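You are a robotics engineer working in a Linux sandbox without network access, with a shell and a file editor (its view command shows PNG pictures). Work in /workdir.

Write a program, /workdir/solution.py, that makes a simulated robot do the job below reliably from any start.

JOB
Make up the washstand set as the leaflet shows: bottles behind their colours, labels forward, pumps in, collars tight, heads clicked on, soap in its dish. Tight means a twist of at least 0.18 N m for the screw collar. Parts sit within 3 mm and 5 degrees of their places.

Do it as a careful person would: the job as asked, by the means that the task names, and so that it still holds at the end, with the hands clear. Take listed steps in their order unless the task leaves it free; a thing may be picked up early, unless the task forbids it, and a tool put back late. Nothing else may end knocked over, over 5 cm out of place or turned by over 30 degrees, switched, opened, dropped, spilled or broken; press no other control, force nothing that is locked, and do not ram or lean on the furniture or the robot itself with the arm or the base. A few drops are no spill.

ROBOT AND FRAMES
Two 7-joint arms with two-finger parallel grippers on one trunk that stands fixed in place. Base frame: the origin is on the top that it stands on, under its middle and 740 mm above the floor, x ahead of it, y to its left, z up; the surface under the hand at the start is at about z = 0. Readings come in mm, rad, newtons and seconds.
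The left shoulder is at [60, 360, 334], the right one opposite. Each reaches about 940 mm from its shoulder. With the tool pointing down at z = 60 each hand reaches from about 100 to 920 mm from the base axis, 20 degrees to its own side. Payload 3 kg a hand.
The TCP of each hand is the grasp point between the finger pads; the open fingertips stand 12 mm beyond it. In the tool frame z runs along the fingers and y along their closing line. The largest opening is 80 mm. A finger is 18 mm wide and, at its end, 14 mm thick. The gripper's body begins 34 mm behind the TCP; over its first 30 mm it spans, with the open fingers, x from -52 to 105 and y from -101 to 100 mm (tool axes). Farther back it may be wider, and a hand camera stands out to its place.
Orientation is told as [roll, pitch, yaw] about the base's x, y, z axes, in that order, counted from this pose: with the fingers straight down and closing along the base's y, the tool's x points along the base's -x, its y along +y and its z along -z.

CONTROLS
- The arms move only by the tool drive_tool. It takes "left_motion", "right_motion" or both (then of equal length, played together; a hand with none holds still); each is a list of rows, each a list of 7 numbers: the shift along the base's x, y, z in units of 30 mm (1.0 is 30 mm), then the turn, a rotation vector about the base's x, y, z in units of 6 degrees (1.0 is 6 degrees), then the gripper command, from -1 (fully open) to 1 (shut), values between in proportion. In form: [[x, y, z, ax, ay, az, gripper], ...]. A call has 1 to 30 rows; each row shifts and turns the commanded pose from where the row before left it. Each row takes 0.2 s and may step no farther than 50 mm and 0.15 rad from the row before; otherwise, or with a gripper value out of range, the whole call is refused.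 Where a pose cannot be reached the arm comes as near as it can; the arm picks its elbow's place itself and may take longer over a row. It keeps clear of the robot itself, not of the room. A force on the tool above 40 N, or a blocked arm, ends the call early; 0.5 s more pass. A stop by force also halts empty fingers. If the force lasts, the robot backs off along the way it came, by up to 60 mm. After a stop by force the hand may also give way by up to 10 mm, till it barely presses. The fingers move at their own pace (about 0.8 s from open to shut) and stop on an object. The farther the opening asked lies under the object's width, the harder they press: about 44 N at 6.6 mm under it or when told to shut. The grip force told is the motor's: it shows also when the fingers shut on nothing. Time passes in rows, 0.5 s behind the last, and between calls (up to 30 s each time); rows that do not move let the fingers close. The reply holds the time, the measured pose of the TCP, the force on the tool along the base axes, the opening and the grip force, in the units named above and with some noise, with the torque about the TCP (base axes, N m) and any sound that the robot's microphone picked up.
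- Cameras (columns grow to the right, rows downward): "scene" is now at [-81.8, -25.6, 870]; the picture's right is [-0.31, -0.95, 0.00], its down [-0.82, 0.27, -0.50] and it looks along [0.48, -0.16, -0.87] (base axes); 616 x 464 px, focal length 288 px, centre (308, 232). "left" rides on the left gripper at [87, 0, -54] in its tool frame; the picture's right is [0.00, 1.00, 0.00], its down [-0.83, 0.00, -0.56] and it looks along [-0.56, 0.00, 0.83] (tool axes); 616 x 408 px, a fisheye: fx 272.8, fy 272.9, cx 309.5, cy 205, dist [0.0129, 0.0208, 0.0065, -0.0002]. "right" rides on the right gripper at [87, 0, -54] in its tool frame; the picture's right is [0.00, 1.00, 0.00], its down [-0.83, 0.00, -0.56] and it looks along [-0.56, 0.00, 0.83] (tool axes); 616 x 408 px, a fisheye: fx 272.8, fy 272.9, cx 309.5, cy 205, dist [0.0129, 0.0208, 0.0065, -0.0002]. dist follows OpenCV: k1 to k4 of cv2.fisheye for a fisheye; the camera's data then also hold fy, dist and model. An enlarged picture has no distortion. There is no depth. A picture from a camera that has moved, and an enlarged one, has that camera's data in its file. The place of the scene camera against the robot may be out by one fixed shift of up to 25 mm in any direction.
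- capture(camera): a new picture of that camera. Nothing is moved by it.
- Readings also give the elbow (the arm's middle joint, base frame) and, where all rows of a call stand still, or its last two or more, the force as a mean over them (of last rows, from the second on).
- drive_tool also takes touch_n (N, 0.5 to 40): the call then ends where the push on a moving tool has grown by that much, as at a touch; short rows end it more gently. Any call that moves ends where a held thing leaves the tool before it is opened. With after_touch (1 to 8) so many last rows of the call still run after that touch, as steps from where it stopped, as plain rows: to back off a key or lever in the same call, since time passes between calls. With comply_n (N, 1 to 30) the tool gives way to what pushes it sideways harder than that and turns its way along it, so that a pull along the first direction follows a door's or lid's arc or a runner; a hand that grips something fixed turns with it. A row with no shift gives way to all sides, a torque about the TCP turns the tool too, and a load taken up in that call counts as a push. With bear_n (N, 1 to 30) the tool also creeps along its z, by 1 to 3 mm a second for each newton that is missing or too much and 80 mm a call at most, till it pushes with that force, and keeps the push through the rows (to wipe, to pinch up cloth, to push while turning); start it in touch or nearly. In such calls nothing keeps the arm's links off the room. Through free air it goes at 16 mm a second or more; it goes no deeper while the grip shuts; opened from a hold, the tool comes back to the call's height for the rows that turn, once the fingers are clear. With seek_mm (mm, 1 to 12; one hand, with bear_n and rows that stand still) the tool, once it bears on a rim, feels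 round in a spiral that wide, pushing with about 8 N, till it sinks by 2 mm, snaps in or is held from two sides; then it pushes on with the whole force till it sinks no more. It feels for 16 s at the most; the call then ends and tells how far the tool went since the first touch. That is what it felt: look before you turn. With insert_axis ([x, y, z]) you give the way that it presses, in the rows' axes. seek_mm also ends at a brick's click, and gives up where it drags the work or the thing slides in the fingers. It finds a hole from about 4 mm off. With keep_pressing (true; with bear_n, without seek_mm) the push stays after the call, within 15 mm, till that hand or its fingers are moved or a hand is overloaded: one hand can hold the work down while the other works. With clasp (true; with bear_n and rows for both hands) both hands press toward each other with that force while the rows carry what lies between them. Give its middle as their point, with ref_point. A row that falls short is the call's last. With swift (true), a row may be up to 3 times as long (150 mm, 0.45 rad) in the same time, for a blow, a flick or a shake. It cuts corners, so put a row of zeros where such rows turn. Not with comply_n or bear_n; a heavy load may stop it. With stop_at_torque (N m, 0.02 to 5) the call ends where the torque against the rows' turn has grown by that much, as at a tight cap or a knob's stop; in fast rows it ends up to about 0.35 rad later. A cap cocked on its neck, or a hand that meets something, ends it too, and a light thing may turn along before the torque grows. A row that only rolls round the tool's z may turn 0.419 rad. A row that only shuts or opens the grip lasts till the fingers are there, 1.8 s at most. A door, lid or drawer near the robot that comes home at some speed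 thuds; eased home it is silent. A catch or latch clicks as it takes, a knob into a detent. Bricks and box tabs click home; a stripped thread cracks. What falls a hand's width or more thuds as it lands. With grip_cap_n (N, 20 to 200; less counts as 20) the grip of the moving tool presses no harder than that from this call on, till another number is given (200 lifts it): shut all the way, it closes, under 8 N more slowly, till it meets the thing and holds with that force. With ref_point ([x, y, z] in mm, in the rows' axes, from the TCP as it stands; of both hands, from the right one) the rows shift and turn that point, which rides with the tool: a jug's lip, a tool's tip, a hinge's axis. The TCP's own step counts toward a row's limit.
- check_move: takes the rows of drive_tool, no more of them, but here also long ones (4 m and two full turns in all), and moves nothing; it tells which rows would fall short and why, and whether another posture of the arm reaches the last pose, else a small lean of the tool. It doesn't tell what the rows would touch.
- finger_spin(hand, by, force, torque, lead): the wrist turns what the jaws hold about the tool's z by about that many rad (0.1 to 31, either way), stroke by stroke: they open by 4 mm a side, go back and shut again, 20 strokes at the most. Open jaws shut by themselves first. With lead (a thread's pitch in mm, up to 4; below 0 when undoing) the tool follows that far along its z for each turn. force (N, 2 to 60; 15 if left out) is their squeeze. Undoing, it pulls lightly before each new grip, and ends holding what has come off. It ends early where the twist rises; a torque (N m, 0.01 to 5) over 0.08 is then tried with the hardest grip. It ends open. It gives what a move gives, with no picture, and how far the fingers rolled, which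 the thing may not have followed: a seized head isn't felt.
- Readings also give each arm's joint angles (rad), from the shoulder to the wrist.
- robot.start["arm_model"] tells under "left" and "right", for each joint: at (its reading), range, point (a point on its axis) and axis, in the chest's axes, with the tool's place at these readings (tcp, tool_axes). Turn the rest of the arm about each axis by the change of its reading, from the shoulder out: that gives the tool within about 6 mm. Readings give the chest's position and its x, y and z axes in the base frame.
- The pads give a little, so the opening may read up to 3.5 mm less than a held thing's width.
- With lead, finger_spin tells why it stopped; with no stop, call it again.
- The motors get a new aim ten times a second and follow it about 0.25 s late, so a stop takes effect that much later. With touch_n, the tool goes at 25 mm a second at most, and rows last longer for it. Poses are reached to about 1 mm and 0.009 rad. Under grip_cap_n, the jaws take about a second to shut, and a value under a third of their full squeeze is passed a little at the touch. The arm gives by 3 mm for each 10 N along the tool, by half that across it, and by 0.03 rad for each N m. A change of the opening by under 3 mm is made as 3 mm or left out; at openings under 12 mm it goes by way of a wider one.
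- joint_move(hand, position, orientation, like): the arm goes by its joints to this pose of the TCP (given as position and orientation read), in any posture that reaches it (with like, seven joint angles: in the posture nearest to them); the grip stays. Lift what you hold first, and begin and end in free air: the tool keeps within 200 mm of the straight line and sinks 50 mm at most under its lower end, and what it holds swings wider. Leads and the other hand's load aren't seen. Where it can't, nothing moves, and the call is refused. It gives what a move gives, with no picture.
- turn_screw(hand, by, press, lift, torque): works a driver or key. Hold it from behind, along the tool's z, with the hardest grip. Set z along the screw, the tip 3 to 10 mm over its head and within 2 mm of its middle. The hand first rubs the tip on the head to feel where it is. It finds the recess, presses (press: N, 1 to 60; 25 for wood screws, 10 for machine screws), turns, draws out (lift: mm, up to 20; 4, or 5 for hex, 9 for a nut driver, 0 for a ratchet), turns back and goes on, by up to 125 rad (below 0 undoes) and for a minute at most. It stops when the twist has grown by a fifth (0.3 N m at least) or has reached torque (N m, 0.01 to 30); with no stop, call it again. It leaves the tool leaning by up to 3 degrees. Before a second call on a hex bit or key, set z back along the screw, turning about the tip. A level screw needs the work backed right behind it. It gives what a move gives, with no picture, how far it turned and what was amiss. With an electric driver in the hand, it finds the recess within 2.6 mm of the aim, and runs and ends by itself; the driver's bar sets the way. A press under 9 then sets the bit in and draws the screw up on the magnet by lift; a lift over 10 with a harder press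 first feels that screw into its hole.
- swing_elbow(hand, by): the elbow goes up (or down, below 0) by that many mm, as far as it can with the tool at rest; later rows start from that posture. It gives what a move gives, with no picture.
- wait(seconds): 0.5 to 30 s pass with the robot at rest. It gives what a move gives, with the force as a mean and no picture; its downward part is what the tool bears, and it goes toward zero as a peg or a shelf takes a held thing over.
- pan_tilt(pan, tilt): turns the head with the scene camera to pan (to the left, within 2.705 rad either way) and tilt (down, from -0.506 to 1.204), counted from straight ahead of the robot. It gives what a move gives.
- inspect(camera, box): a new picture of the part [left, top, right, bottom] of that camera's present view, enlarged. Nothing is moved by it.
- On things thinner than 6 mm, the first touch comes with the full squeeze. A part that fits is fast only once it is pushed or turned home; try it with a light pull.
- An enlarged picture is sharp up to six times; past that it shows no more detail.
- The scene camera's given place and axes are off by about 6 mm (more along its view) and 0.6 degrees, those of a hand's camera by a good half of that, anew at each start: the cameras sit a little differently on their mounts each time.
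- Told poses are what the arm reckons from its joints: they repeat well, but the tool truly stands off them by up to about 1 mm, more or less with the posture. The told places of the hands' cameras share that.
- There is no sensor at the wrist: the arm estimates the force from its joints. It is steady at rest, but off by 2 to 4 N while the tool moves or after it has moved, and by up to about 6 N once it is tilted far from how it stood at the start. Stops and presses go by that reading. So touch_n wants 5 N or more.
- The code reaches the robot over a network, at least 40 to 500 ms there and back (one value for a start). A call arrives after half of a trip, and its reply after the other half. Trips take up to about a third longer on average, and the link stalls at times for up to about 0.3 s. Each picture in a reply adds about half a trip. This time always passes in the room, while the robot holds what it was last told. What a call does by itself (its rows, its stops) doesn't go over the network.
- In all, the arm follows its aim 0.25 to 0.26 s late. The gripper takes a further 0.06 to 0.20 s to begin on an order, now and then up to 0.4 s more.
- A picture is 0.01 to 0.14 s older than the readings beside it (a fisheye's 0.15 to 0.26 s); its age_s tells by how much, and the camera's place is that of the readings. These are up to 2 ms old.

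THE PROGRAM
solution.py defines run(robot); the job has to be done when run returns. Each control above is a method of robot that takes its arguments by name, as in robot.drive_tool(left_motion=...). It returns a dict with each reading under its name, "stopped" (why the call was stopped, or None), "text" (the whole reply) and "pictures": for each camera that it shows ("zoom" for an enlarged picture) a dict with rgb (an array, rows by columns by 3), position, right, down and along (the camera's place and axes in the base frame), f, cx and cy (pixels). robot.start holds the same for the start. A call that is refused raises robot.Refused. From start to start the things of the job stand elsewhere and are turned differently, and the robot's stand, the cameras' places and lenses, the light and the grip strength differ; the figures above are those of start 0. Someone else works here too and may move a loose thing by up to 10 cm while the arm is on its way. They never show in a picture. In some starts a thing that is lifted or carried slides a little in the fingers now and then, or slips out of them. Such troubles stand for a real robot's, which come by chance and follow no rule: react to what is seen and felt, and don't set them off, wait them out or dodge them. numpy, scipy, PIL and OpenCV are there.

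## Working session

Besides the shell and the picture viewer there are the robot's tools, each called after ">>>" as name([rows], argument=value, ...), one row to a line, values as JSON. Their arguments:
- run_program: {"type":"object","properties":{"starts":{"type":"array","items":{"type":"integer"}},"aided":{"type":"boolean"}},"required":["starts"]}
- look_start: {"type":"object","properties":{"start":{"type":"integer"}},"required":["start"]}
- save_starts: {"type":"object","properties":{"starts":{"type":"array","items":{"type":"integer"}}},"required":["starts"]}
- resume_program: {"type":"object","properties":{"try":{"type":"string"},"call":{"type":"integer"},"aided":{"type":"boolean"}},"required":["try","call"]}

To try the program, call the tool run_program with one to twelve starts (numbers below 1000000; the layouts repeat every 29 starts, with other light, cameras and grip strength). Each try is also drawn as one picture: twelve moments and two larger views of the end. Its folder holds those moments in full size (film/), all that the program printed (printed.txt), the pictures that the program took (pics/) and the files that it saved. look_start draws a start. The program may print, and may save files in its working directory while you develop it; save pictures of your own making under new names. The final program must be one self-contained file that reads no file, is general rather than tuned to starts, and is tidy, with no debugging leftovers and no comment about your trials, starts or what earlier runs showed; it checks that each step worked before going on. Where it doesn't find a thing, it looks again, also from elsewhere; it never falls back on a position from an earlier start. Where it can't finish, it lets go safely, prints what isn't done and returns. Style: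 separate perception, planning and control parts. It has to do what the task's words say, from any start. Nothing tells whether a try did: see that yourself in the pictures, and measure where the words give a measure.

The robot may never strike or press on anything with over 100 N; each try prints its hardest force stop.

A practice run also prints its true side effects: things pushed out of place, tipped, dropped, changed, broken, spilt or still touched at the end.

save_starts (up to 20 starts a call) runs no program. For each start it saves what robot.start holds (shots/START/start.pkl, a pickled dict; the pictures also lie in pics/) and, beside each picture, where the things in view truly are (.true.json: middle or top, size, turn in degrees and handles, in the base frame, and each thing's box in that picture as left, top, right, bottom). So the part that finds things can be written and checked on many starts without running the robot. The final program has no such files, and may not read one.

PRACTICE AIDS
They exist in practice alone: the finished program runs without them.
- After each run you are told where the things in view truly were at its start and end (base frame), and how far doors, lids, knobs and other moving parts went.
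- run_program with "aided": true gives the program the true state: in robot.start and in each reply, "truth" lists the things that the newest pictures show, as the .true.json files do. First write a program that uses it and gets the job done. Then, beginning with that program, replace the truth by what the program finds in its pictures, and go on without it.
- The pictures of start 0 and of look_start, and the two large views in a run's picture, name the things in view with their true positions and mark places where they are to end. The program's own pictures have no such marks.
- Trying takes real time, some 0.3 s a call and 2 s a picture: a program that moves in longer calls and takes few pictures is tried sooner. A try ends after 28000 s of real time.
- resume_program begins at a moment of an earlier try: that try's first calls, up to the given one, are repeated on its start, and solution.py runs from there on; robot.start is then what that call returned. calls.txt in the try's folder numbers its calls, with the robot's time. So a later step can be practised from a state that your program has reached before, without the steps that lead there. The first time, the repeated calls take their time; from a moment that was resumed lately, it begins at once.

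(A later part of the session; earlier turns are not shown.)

```bash
cd /workdir && ls && wc -l src/* && cat src/p6_job.py
```

```text
dev
mont.py
pics
runs
shots
solution.py
src
src_v1
src_v2
start0
tmp
   193 src/p1_shapes.py
   160 src/p1b_models.py
   277 src/p2_see.py
   273 src/p3_find.py
   584 src/p4_plan.py
   220 src/p5_control.py
   665 src/p6_job.py
  2372 total


# ======================================================================================
# The job
# ======================================================================================

TRIES = 4                    # of one step, before all is looked over anew
MISHAPS = 16                 # so often the work is taken up again
LIKELY, SURE = 0.4, 0.55     # a fit with a score under the first is a miss; over the second, it is trusted


class Scout:
    """Moves the camera about and finds the things."""

    def __init__(self, robot):
        self.calibration = Calibration()
        self.arm = Arm(robot, self.calibration)
        self.scene = Scene()
        self.scene.add('left hand', PARKED_HAND, park_left_arm(robot))
        self.caddy = self.stand = self.colours = None
        self.held = self.grasp = None        # the part in the fingers, and the tool's pose in that part's frame
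        self.sweeps = 0
        self.trail = []                      # the postures by which the arm came to where it is

    @property
    def load(self):
        return self.held and (self.grasp, self.held.shape.boxes)

    def route_to(self, goal):
        """A route to a posture. If none starts from here, the empty hand first goes back the way it came."""
        arm, obstacles = self.arm, Obstacles(self.scene, self.held)
        try:
            return plan_route(obstacles, arm.joints, goal, arm.width, self.load)
        except NoWay:
            if self.held or not self.trail or abs(self.trail[-1] - arm.joints).max() > 0.1:
                raise
        return self.trail[:0:-1] + plan_route(obstacles, self.trail[0], goal, arm.width)

    def travel(self, tool, opening=None):
        """Takes the hand to a pose, round or over what is in the way, and sets empty fingers to an opening."""
        arm = self.arm
        joints, strain = postures(tool[None])
        try:
            if np.isinf(strain[0]):
                raise NoWay('a pose is out of reach')
            route = self.route_to(joints[0])
            arm.follow(route)
            self.trail = route
        except Trouble:
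            self.scene.barred.append(tool)
            raise
        if opening is not None and opening != arm.opening:
            arm.grip(opening)

    def look_at(self, points, margin, **wishes):
        for _ in range(2):
            with suppress(NoWay):
                self.travel(plan_view(self.scene, self.arm.joints, points, **wishes), 80)
                return self.arm.zoom(points, margin)
        raise NoWay('the arm gets to no place to look from')

    def sweep(self):
        """Wide pictures of the whole table, each time from other places."""
        pictures, tools = [], survey_poses(self.sweeps)
        self.sweeps += 1
        for tool in np.array(tools)[np.isfinite(Obstacles(self.scene).costs(np.array(tools), 80, least=15))]:
            with suppress(Trouble):
                self.travel(tool, 80)
                pictures.append(self.arm.capture())
        if len(pictures) < 3:
            raise Trouble('the table cannot be looked over')
        return pictures

    def survey(self):
        """Looks over the table, forgets what is no longer in its place and searches for what is missing."""
        scene, first = self.scene, self.colours is None
        wide = self.sweep()
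        if first:
            self.find_fixtures(wide)
        else:
            self.follow_caddy(wide)
            scene.things = [thing for thing in scene.things
                            if not thing.kind or thing.seated or is_there(wide, thing)]
        if scene.count(INSERTS) < 3:
            with suppress(Trouble):
                self.find_pumps()
        for colour in BOTTLE_COLOURS:
            self.find_parts(wide, colour, {BOTTLES: 1})
        self.find_parts(wide, 'pink', {SOAPS: 1})
        self.find_parts(wide, 'black', {COLLARS: 3, HEADS: 3})
        self.find_parts(wide, 'pale', {INSERTS: 3})
        if scene.bare is None:
            scene.bare = find_bare_table(wide, [thing for thing in scene.things if thing.kind or thing.colour])
        dbg_scene(self)

    def find_fixtures(self, wide):
        """Finds the leaflet, the caddy and the stand, calibrates the camera and reads the caddy's colours."""
        scene = self.scene
        self.calibration.wood = wood_tints(wide)
        scene.things = [thing for thing in scene.things if not thing.colour]
        found = []
        for name, shape, find in (('leaflet', LEAFLET, find_leaflet), ('caddy', CADDY, find_caddy),
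                                  ('stand', STAND, find_stand)):
            score, pose = find(wide, scene.screens())
            dbg(name, round(score, 2))
            if score < 0.5:
                raise Trouble(f'the {name} was not found')
            found.append(scene.add(name, shape, pose, 'pale'))
        leaflet, self.caddy, self.stand = found
        wall = scene.add('wall', WALL, leaflet.pose, 'pale')
        close = self.measure_caddy(wide, mount_slack=(4, 4, 4, 0.008, 0.008, 0.008))
        leaflet.pose = wall.pose = fit_pose(wide, LEAFLET, 'pale', leaflet.pose, ON_TABLE,
                                            scene.screens(leaflet, wall), COARSE[2:] + FINE[:2]).pose
        self.colours = mark_colours(close, self.caddy)

    def measure_caddy(self, wide, mount_slack=None):
        """Looks at the caddy from all sides and fits its pose, with the camera's mount if that is given slack."""
        caddy, close = self.caddy, []
        for side in (170, 80, -10, -100):
            with suppress(Trouble):
                close.append(self.look_at(caddy.corners, 0, distance=250, leans=(0, 12),
                                          heading=azimuth_of(caddy.middle) + side * DEG))
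        fit = fit_pose(close + wide, CADDY, 'pale', caddy.pose, (30, 30, 0.3, 0.002, 0.002, 0.3),
                       self.scene.screens(caddy), COARSE[1:] + FINE, mount_slack=mount_slack)
        dbg('calibrated', fit.sharp, self.calibration.mount[:3, 3], rotation_vector(self.calibration.mount[:3, :3]) / DEG)
        if fit.sharp < 0.6 or len(close) < 2:
            raise Trouble('the caddy is not where it seemed to be')
        self.shift_caddy(flat_pose(*fit.pose[:2, 3], 0, yaw_of(fit.pose)))
        return close

    def shift_caddy(self, pose):
        """Notes a new pose for the caddy and for all that sits in it."""
        move = pose @ inverse(self.caddy.pose)
        for thing in self.scene.things:
            if thing.seated or thing is self.caddy:
                thing.pose = move @ thing.pose

    def follow_caddy(self, wide):
        """Makes sure that the caddy is still in its place, or else finds it again."""
        caddy, scene = self.caddy, self.scene
        fit = fit_pose(wide, CADDY, 'pale', caddy.pose, ON_TABLE, scene.screens(caddy), COARSE[2:] + FINE[:2])
        dbg('caddy again', round(fit.sharp, 2), round(distances(fit.pose, caddy.pose), 1))
        if fit.sharp < 0.5:
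            score, pose = find_caddy(wide, scene.screens(caddy, *(thing for thing in scene.things if thing.kind)))
            if score < 0.3:
                raise Trouble('the caddy was not found')
            self.shift_caddy(pose)
        if fit.sharp < 0.5 or distances(fit.pose, caddy.pose) > 7:
            self.measure_caddy(wide)

    def find_pumps(self):
        """Fits the pumps in their stand, and the stand to them."""
        scene, stand = self.scene, self.stand
        holes = [stand.pose @ flat_pose(x, 0, STAND_TOP) for x in STAND_HOLES]
        picture = self.look_at(np.array([hole[:3, 3] + 15 * UP for hole in holes]), 35, lowest=220)
        scene.things = scene.others(*(pump for pump in scene.loose(INSERTS) if pump.upright))
        fits = [fit_pose([picture], INSERT, 'pale', hole, resting_slack(INSERTS, hole, 0.3), scene.screens())
                for hole in holes]
        dbg('pumps', [round(float(fit.score), 2) for fit in fits])
        pumps = [scene.add('pump', INSERT, fit.pose, 'pale', INSERTS) for fit in fits if fit.score > SURE]
        if len(pumps) == 3:
            row = np.array([pump.pose[:2, 3] for pump in pumps])
            stand.pose = flat_pose(*row.mean(0), 0, np.arctan2(*(row[2] - row[0])[::-1]))

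    def find_parts(self, wide, colour, counts):
        """Takes a close look at each spot of a colour in the wide pictures, till there are so many of each kind."""
        scene = self.scene

        def missing():
            return [kind for kind, count in counts.items() if scene.count(kind, colour) < count]
        if not missing():
            return
        height, radius = (60, 28) if BOTTLES in counts else (17, 24 if SOAPS in counts else 16)
        spots = [(strength, spot) for strength, spot in find_spots(wide, colour, height, radius, scene.fixed())
                 if not scene.part_at(spot)]
        for strength, spot in spots[:sum(count - scene.count(kind, colour) for kind, count in counts.items()) + 3]:
            if not missing() or scene.part_at(spot):
                continue
            try:
                picture = self.look_at(spot + box_corners(box(radius, radius, height)), 70 if INSERTS in counts else 35)
            except Trouble:
                continue
            nearer = [point for _, point in find_spots([picture], colour, height, radius, scene.things)
                      if np.linalg.norm(point - spot) < 1.5 * radius]
            kind, fit = identify(picture, counts, colour, (nearer + [spot])[0], scene.screens())
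            dbg('spot', colour, round(strength, 2), spot, nearer[:1], kind and kind.name, round(fit.score, 2), round(fit.sharp, 2), round(fit.seen, 2), kind and round(tilt_of(fit.pose) / DEG))
            if fit.score > SURE and fit.seen > 0.4 and kind in missing():
                part = scene.add(f'{colour} bottle' if kind is BOTTLES else kind.name, kind.shape, fit.pose, colour, kind)
                if kind is BOTTLES:
                    self.find_label(part, [picture])

    def look_at_sides(self, bottles, sides):
        patches = [side_patch(bottle, side) for bottle in bottles for side in sides]
        points = np.vstack([points[::5] for points, _ in patches])
        normals = np.repeat([normal for _, normal in patches], len(points) // len(patches), 0)
        return self.look_at(points, 60, distance=240, leans=(-25, -12, 0, 50), normals=normals)

    def find_label(self, bottle, pictures):
        """Looks round a standing bottle till its label is found, and makes that side the front of its frame."""
        bottle.front_known = False
        with suppress(Trouble):
            while bottle.upright:
                signs = label_signs(pictures, bottle, self.scene.screens(bottle))
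                side = label_side(signs)
                dbg('label', signs, side)
                if side is not None:
                    bottle.pose, bottle.front_known = bottle.pose @ flat_pose(0, 0, 0, side * np.pi / 2), True
                if side is not None or len(pictures) > TRIES:
                    return
                open_sides = np.flatnonzero(~(signs < 0.25))
                pictures.append(self.look_at_sides([bottle], open_sides if len(open_sides) else range(4)))


@dataclass
class Seat:
    """Where a part goes: a place in the frame of its host, met from above."""
    host: Thing
    position: np.ndarray
    facing: Thing                # the thing that gives the direction
    rise: float                  # the part hangs clear this far above its goal
    catch: float                 # a part that stops higher than this above the goal has missed it
    marks: np.ndarray            # points of the host that the camera needs to see
    hosts: list                  # the things that the fingers work close to
    sources: list                # the things that may hold the part beforehand
    slant: float = 0.0           # the way up from the goal leans to the front by this much

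    def goal(self):
        return flat_pose(*place(self.host.pose, self.position), yaw_of(self.facing.pose))

    def way(self):
        return UP - self.slant * self.facing.pose[:3, 1]

    def over(self, grasp):
        """The tool's pose when the part hangs clear of its goal."""
        return shifted(self.goal() @ grasp, self.rise * self.way())

    def landmarks(self):
        return place(self.host.pose, self.marks)

    def refit(self, picture, scene):
        """Fits the host anew. If it stands out too little for that, a thing next to it has to be seen in its place."""
        for thing in [self.host] + self.hosts[::-1]:
            slack = (3, 3, 0.3, 0.003, 0.003, 1e-4 if thing.kind in (INSERTS, COLLARS) else 0.02)
            fit = fit_pose([picture], thing.shape, thing.colour, thing.pose, slack, scene.screens(thing),
                           COARSE[3:] + FINE)
            dbg('host', thing.name, 'score', round(fit.score, 2), 'sharp', round(fit.sharp, 2), 'seen', round(fit.seen, 2), 'moved', (fit.pose - thing.pose)[:3, 3], vs_truth(thing, fit.pose))
            if fit.sharp > 0.6:
                thing.pose = fit.pose
                return
        raise Trouble(f'the {self.host.name} is not where it was')


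class Worker(Scout):
    """Takes parts up and puts them down."""

    def forget(self, *parts):
        self.scene.things = self.scene.others(*parts)

    def reach_for(self, planner):
        """Takes the hand to above the grasp of the cheapest plan that the arm finds a way to. Tells that plan."""
        for _ in range(TRIES):
            plan = min(planner(), key=lambda plan: plan.cost, default=None)
            if plan is None:
                break
            dbg('==', plan.part.name, 'cost', round(plan.cost, 1), 'lean', round(np.degrees(np.arccos(-plan.pick[2, 2]))), 't', self.arm.reading['t'], '' if plan.direct else 'DETOUR', 'CRAMPED' * plan.cramped)
            with suppress(NoWay):
                if plan.cramped:
                    self.confirm(plan.part, self.look_at(plan.part.corners, 15))
                self.travel(raised(plan.part.pose @ plan.pick, plan.hover), min(80, plan.width + PICK_PLAY))
                return plan
        raise Trouble('a part cannot be gripped where it is')

    def confirm(self, part, picture):
        """Fits a loose part anew. If it isn't about where it was, it is forgotten."""
        fit = fit_pose([picture], part.shape, part.colour, part.pose, resting_slack(part.kind, part.pose),
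                       self.scene.screens(part), COARSE[1:] + FINE)
        dbg('take', part.name, 'score', round(fit.score, 2), 'sharp', round(fit.sharp, 2), 'seen', round(fit.seen, 2), 'moved', round(distances(fit.pose, part.pose), 1), vs_truth(part, fit.pose))
        if (fit.score < LIKELY or fit.sharp < 0.6 or angle_between(fit.pose, part.pose) > 12 * DEG
< truncated lines 299-382 >
...= self.arm
        height = self.lower(seat.rise, seat.way())
        over, rise = raised(arm.aim, 4), height + 4
        for angle in heading_of(over) + np.array((0, 180, 60, 240, 120, 300)) * DEG:
            dbg('touch at', round(height, 1))
            if height < seat.catch:
                break
            arm.trace([raised(arm.aim, 4), shifted(over, 1.7 * turn(2, angle)[:, 0])], step=4)
            height = self.lower(rise)
        return height

    def let_go(self, way=UP):
        """Opens the fingers a little and draws them off upward."""
        arm = self.arm
        if self.held:
            self.held.pose = arm.tool @ inverse(self.grasp)
        self.held = self.grasp = None
        if arm.opening == 0:
            arm.grip(min(80, arm.width + PUT_PLAY + 1))
        arm.glide(shifted(arm.aim, HOVER * way), step=10)

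    def put_aside(self, seat=None):
        """Puts the load down in the open, or a pump back into the stand."""
        scene, part = self.scene, self.held
        if part.kind is INSERTS:
            holes = [self.stand.pose @ flat_pose(x, 0, STAND_TOP, yaw * DEG) for x in STAND_HOLES for yaw in ALL_ROUND]
            holes = np.array([hole for hole in holes if scene.part_at(hole[:3, 3]) in (None, part)])
            costs = Obstacles(scene, part, [self.stand]).costs(holes @ self.grasp, 30, (0, part.kind.lift))
            if not np.isfinite(costs).any():
                raise Trouble('the pump cannot be put back')
            goal = holes[costs.argmin()]
        else:
            goal = plan_aside(scene, part, self.grasp, self.arm.width, seat)
        self.bring(raised(goal @ self.grasp, part.kind.lift))
        self.see_load()
        self.arm.settle(raised(goal @ self.grasp, part.kind.lift))
        dbg('aside', part.name, goal[:3, 3], round(tilt_of(goal) / DEG))
        self.lower(part.kind.lift)
        self.let_go()
        part.pose = goal

    def free_hand(self):
        """After a mishap, gets the hand empty and clear of the work."""
        arm = self.arm
        if self.held and arm.width > 3:
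            with suppress(Trouble):
                arm.glide(raised(arm.aim, np.clip(270 - arm.aim[2, 3], 0, self.held.kind.lift)), step=8)
            for _ in range(2):
                with suppress(Trouble):
                    if self.held and arm.width > 3:
                        self.put_aside()
        part = self.held
        with suppress(Trouble):
            if part and arm.width > 3:
                arm.feel(raised(arm.aim, -arm.aim[2, 3]), step=5)
        with suppress(Trouble):
            if arm.opening == 0 or arm.aim[2, 3] < 200:
                self.let_go()
        self.forget(part)


# mm beside and above its goal, and degrees; collars and heads are set straight when they are fastened
SEATED_WITHIN = {BOTTLES: (4, 4, 3.5), INSERTS: (4, 3.5, 15), COLLARS: (7, 10, 20), HEADS: (4, 10, 15),
                 SOAPS: (2.2, 3, 3.5)}


class Washstand(Worker):
    """Makes up the set, step by step."""

    def __init__(self, robot):
        super().__init__(robot)
        self.stacks = {pocket: [] for pocket in (0, 1, 2, 'dish')}      # the seated parts, from the lowest up

    def seat_for(self, kind, pocket):
        caddy, stack = self.caddy, self.stacks[pocket]
        if kind is SOAPS:
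            rim = rectangle(*DISH[:2], 35, 24, LEDGE_TOP)[:, 0]
            return Seat(caddy, DISH, caddy, HOVER, 3, rim, [], [], slant=0.22)
        if kind is BOTTLES:
            middle = np.array((POCKET_X[pocket], POCKET_Y, POCKET_FLOOR))
            return Seat(caddy, middle, caddy, HOVER, 4, rectangle(*middle[:2], 40, 40, BLOCK_TOP)[:, 0], [], [])
        if kind is INSERTS:
            shoulders = rectangle(0, 0, 24, 24, 88)[:, 0]
            return Seat(stack[0], NECK_TOP * UP, caddy, 120, 3.5, shoulders, stack[:1], [self.stand])
        stem = np.vstack([ring(4, z, 4) for z in (16, 25, 34)])
        if kind is COLLARS:
            return Seat(stack[1], (COLLAR_LOOSE - NECK_TOP) * UP, caddy, 52, 3, stem, stack[:2], [])
        return Seat(stack[1], (HEAD_HOME - NECK_TOP) * UP, caddy, 28, 10, np.vstack([stem, ring(13, 5, 4)]), stack[:3], [])

    def fetch(self, kind, colour, seat):
        """Takes up the part that goes most easily to the seat. One that can't go there well is first put in the open."""
        def plans():
            direct = [plan for part in parts if part.front_known for plan in plan_transfers(self.scene, part, seat)]
            if any(plan.cost < DETOUR + 6 for plan in direct):
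                return direct
            return direct + [plan for part in parts if not (direct and kind is INSERTS)
                             for plan in plan_rescue(self.scene, part, seat.hosts + seat.sources)
                             if not direct or part not in detoured]
        parts, detoured = self.scene.loose(kind, colour), []
        if not parts:
            raise Trouble(f'the {" ".join(filter(None, (colour, kind.name)))} was not found')
        for _ in range(TRIES):
            if not parts[0].front_known:
                self.find_label(parts[0], [])
            try:
                plan = self.reach_for(plans)
            except Trouble:
                self.forget(*parts)
                raise
            self.take(plan)
            if plan.direct:
                return
            self.put_aside(seat)
            detoured.append(plan.part)
        raise Trouble(f'the {kind.name} cannot be brought to its place')

    def install(self, kind, pocket):
        """Fetches a part of this kind, sets it in its place and checks that it is there."""
        arm, seat = self.arm, self.seat_for(kind, pocket)
        self.fetch(kind, self.colours[pocket] if kind is BOTTLES else None, seat)
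        part, snaps = self.held, arm.snaps
        for _ in range(2):
            self.aim_load(seat)
            height = self.grope(seat)
            if height < seat.catch:
                break
            arm.glide(shifted(arm.aim, (seat.rise - height) * seat.way()), step=10)
        else:
            raise Trouble(f'the {part.name} does not go into its place')
        if kind is HEADS and arm.snaps == snaps:
            push_home(arm)
        self.let_go(seat.way())
        part.fast = kind is HEADS and arm.snaps > snaps
        part.pose = raised(seat.goal(), 4 * (kind is HEADS and not part.fast))
        if not part.fast:
            self.check_seat(part, seat, self.view_of(part))
        part.seated = True
        self.stacks[pocket].append(part)
        if part.fast:
            self.measure(self.view_of(part), part, seat.goal())

    def check_seat(self, part, seat, picture):
        """Makes sure that a part sits squarely in its place."""
        if part.kind is SOAPS:
            seat.refit(picture, self.scene)
        aside, above, *angles = self.measure(picture, part, seat.goal())
        if (np.array((aside, above, max(np.abs(angles)) / DEG)) > SEATED_WITHIN[part.kind]).any():
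            raise Trouble(f'the {part.name} does not sit well in its place')

    def view_of(self, part):
        """An enlarged picture of a part in the set, from where the hand is."""
        corners = part.corners
        corners[:, 2] = np.maximum(corners[:, 2], part.pose[2, 3])
        return self.arm.zoom(corners, 15)

    def measure(self, picture, part, goal):
        """Fits a part in its place. Tells how far it is beside and above its goal, its tilt and its turn."""
        height, tilt = (0.5, 0.02) if part.fast else (3, 0.05)
        slack = (3, 3, height, tilt, tilt, 0.2 if part.kind.look_alike else 1e-4)
        fit = fit_pose([picture], part.shape, part.colour, part.pose, slack, self.scene.screens(part), COARSE[2:] + FINE)
        shift, spin = (fit.pose - goal)[:3, 3], wrap(yaw_of(fit.pose) - yaw_of(goal)) * bool(part.kind.look_alike)
        dbg('check', part.name, 'score', round(fit.score, 2), 'sharp', round(fit.sharp, 2), 'seen', round(fit.seen, 2), 'shift', shift, 'tilt', round(tilt_of(fit.pose) / DEG, 1), 'spin', round(spin / DEG, 1), vs_truth(part, fit.pose))
        if fit.score < LIKELY or fit.sharp < 0.55:
            if not part.seated:
                self.forget(part)
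            raise Trouble(f'the {part.name} is not seen in its place')
        part.pose = fit.pose
        return np.linalg.norm(shift[:2]), shift[2], tilt_of(fit.pose), spin

    def check_labels(self):
        """Looks at the bottles' fronts, where the arm can. A bottle that shows no label there counts as loose."""
        bottles = [self.stacks[pocket][0] for pocket in range(3)]
        try:
            picture = self.look_at_sides(bottles, [0])
        except Trouble:
            return
        for pocket, bottle in enumerate(bottles):
            sign = label_signs([picture], bottle, self.scene.screens(bottle))[0]
            dbg('front', bottle.name, sign)
            if sign < 0.25:
                bottle.seated = bottle.front_known = False
                self.stacks[pocket].clear()
                raise Trouble(f'the label of the {bottle.name} is not in front')

    def tighten(self, pocket):
        """Screws a collar down till it is tight and seen to be low; one that binds early is first eased back."""
        arm, stack = self.arm, self.stacks[pocket]
        collar, lowest = stack[2], POCKET_FLOOR + COLLAR_TIGHT
        grasp, angle = plan_strokes(self.scene, stack, collar)
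        dbg('strokes of', round(angle / DEG), 'lean', round(np.degrees(np.arctan2(grasp[2, 0], -grasp[2, 2]))))
        for attempt in range(TRIES):
            tight = flat_pose(*stack[1].pose[:2, 3], lowest)
            height = np.clip(collar.pose[2, 3] - lowest, 0, COLLAR_LOOSE - COLLAR_TIGHT)
            self.travel(raised(tight @ grasp, height + HOVER), 46)
            self.descend(raised(tight @ grasp, height), collar)
            twisted, whole_way = screw_down(arm, tight, grasp, angle, height, ease=attempt > 0)
            arm.glide(raised(arm.aim, HOVER), step=10)
            collar.pose = raised(tight, 1.5)
            _, above, tilt, _ = self.measure(self.view_of(collar), collar, tight)
            if twisted and above < (2.6 if whole_way else 1.2) and tilt < 6 * DEG:
                collar.fast = True
                return
        raise Trouble('the collar does not get tight')

    def click(self, pocket):
        """Grips a head on its pump again, turns its spout to the front and pushes it home if it isn't yet."""
        arm, stack = self.arm, self.stacks[pocket]
        head, snaps = stack[3], arm.snaps
        start, goal = (flat_pose(*head.pose[:3, 3], yaw_of(thing.pose)) for thing in (head, self.caddy))
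        grasp, width = plan_regrip(self.scene, stack, start, goal)
        self.travel(raised(start @ grasp, HOVER), min(80, width + PICK_PLAY))
        self.descend(start @ grasp, head)
        arm.grip(0, grip_cap_n=HEADS.squeeze)
        if arm.width < 12:
            raise Gone('the grip missed the head')
        angles = np.linspace(0, wrap(yaw_of(goal) - yaw_of(start)), 8)[1:]
        arm.trace([spun(start @ grasp, start[:3, 3], angle) for angle in angles])
        if not head.fast:
            push_home(arm)
        self.let_go()
        head.fast |= arm.snaps > snaps
        goal[2, 3] = POCKET_FLOOR + HEAD_HOME
        head.pose = raised(goal, 4 * (not head.fast))
        head.fast |= self.measure(self.view_of(head), head, goal)[1] < 1
        if not self.is_done(head):
            raise Trouble('the spout does not point to the front' if head.fast else 'the head does not click on')

    def is_done(self, part):
        """Whether a part in the set needs no more work."""
        if part.kind is HEADS and abs(wrap(yaw_of(part.pose) - yaw_of(self.caddy.pose))) > 3 * DEG:
            return False
        return part.fast or part.kind not in (COLLARS, HEADS)

    def review(self):
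        """Looks once more at the heads and the soap. A soap that is amiss is forgotten, to be found anew."""
        for pocket, stack in self.stacks.items():
            part = stack[-1]
            picture = self.look_at(part.corners, 25, distance=170, lowest=230)
            if pocket == 'dish':
                try:
                    self.check_seat(part, self.seat_for(SOAPS, pocket), picture)
                except Trouble:
                    self.forget(stack.pop())
                    raise
            else:
                self.measure(picture, part, part.pose)
                if not self.is_done(part):
                    raise Trouble('a spout does not point to the front')

    def work(self):
        """Does, in the leaflet's order, all steps that are not done yet."""
        pockets = sorted(range(3), key=lambda k: radius_of(place(self.caddy.pose, (POCKET_X[k], POCKET_Y, 0))))
        if not any(self.stacks.values()):
            for part in hemmed_in(self.scene, self.caddy):
                if plan_rescue(self.scene, part, []):
                    self.take(self.reach_for(lambda: plan_rescue(self.scene, part, [])))
                    self.put_aside()
        for level, (kind, fasten) in enumerate(((BOTTLES, None), (INSERTS, None), (COLLARS, self.tighten),
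                                                (HEADS, self.click))):
            if kind is INSERTS and not any(stack[1:] for stack in self.stacks.values()):
                self.check_labels()
            for pocket in pockets:
                stack = self.stacks[pocket]
                if len(stack) == level:
                    self.install(kind, pocket)
                try:
                    if not self.is_done(stack[level]):
                        fasten(pocket)
                except Gone:
                    self.forget(stack.pop())
                    raise
        if not self.stacks['dish']:
            self.install(SOAPS, 'dish')
        self.review()

    def undone(self):
        """The steps that are still open, in words."""
        steps = []
        for pocket in range(3):
            stack, name = self.stacks[pocket], self.colours[pocket] if self.colours else f'no. {pocket + 1}'
            for level, kind in enumerate((BOTTLES, INSERTS, COLLARS, HEADS)):
                if level >= len(stack) or not self.is_done(stack[level]):
                    steps.append(f'{kind.name} ({name})')
        return steps + ['soap'] * (not self.stacks['dish'])

    def make_up(self):
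        with suppress(Trouble):
            self.arm.glide(raised(self.arm.tool, max(0, 380 - self.arm.tool[2, 3])))
        for _ in range(MISHAPS):
            try:
                self.survey()
                self.work()
                print('The washstand set is made up.')
                return
            except Trouble as trouble:
                print(f'Mishap: {trouble}.')
                dbg('TROUBLE', trouble)
                self.scene.barred.append(self.arm.aim)
                self.free_hand()
        print('Not done:', ', '.join(self.undone()) or 'the last look over the set')


def run(robot):
    Washstand(robot).make_up()
```

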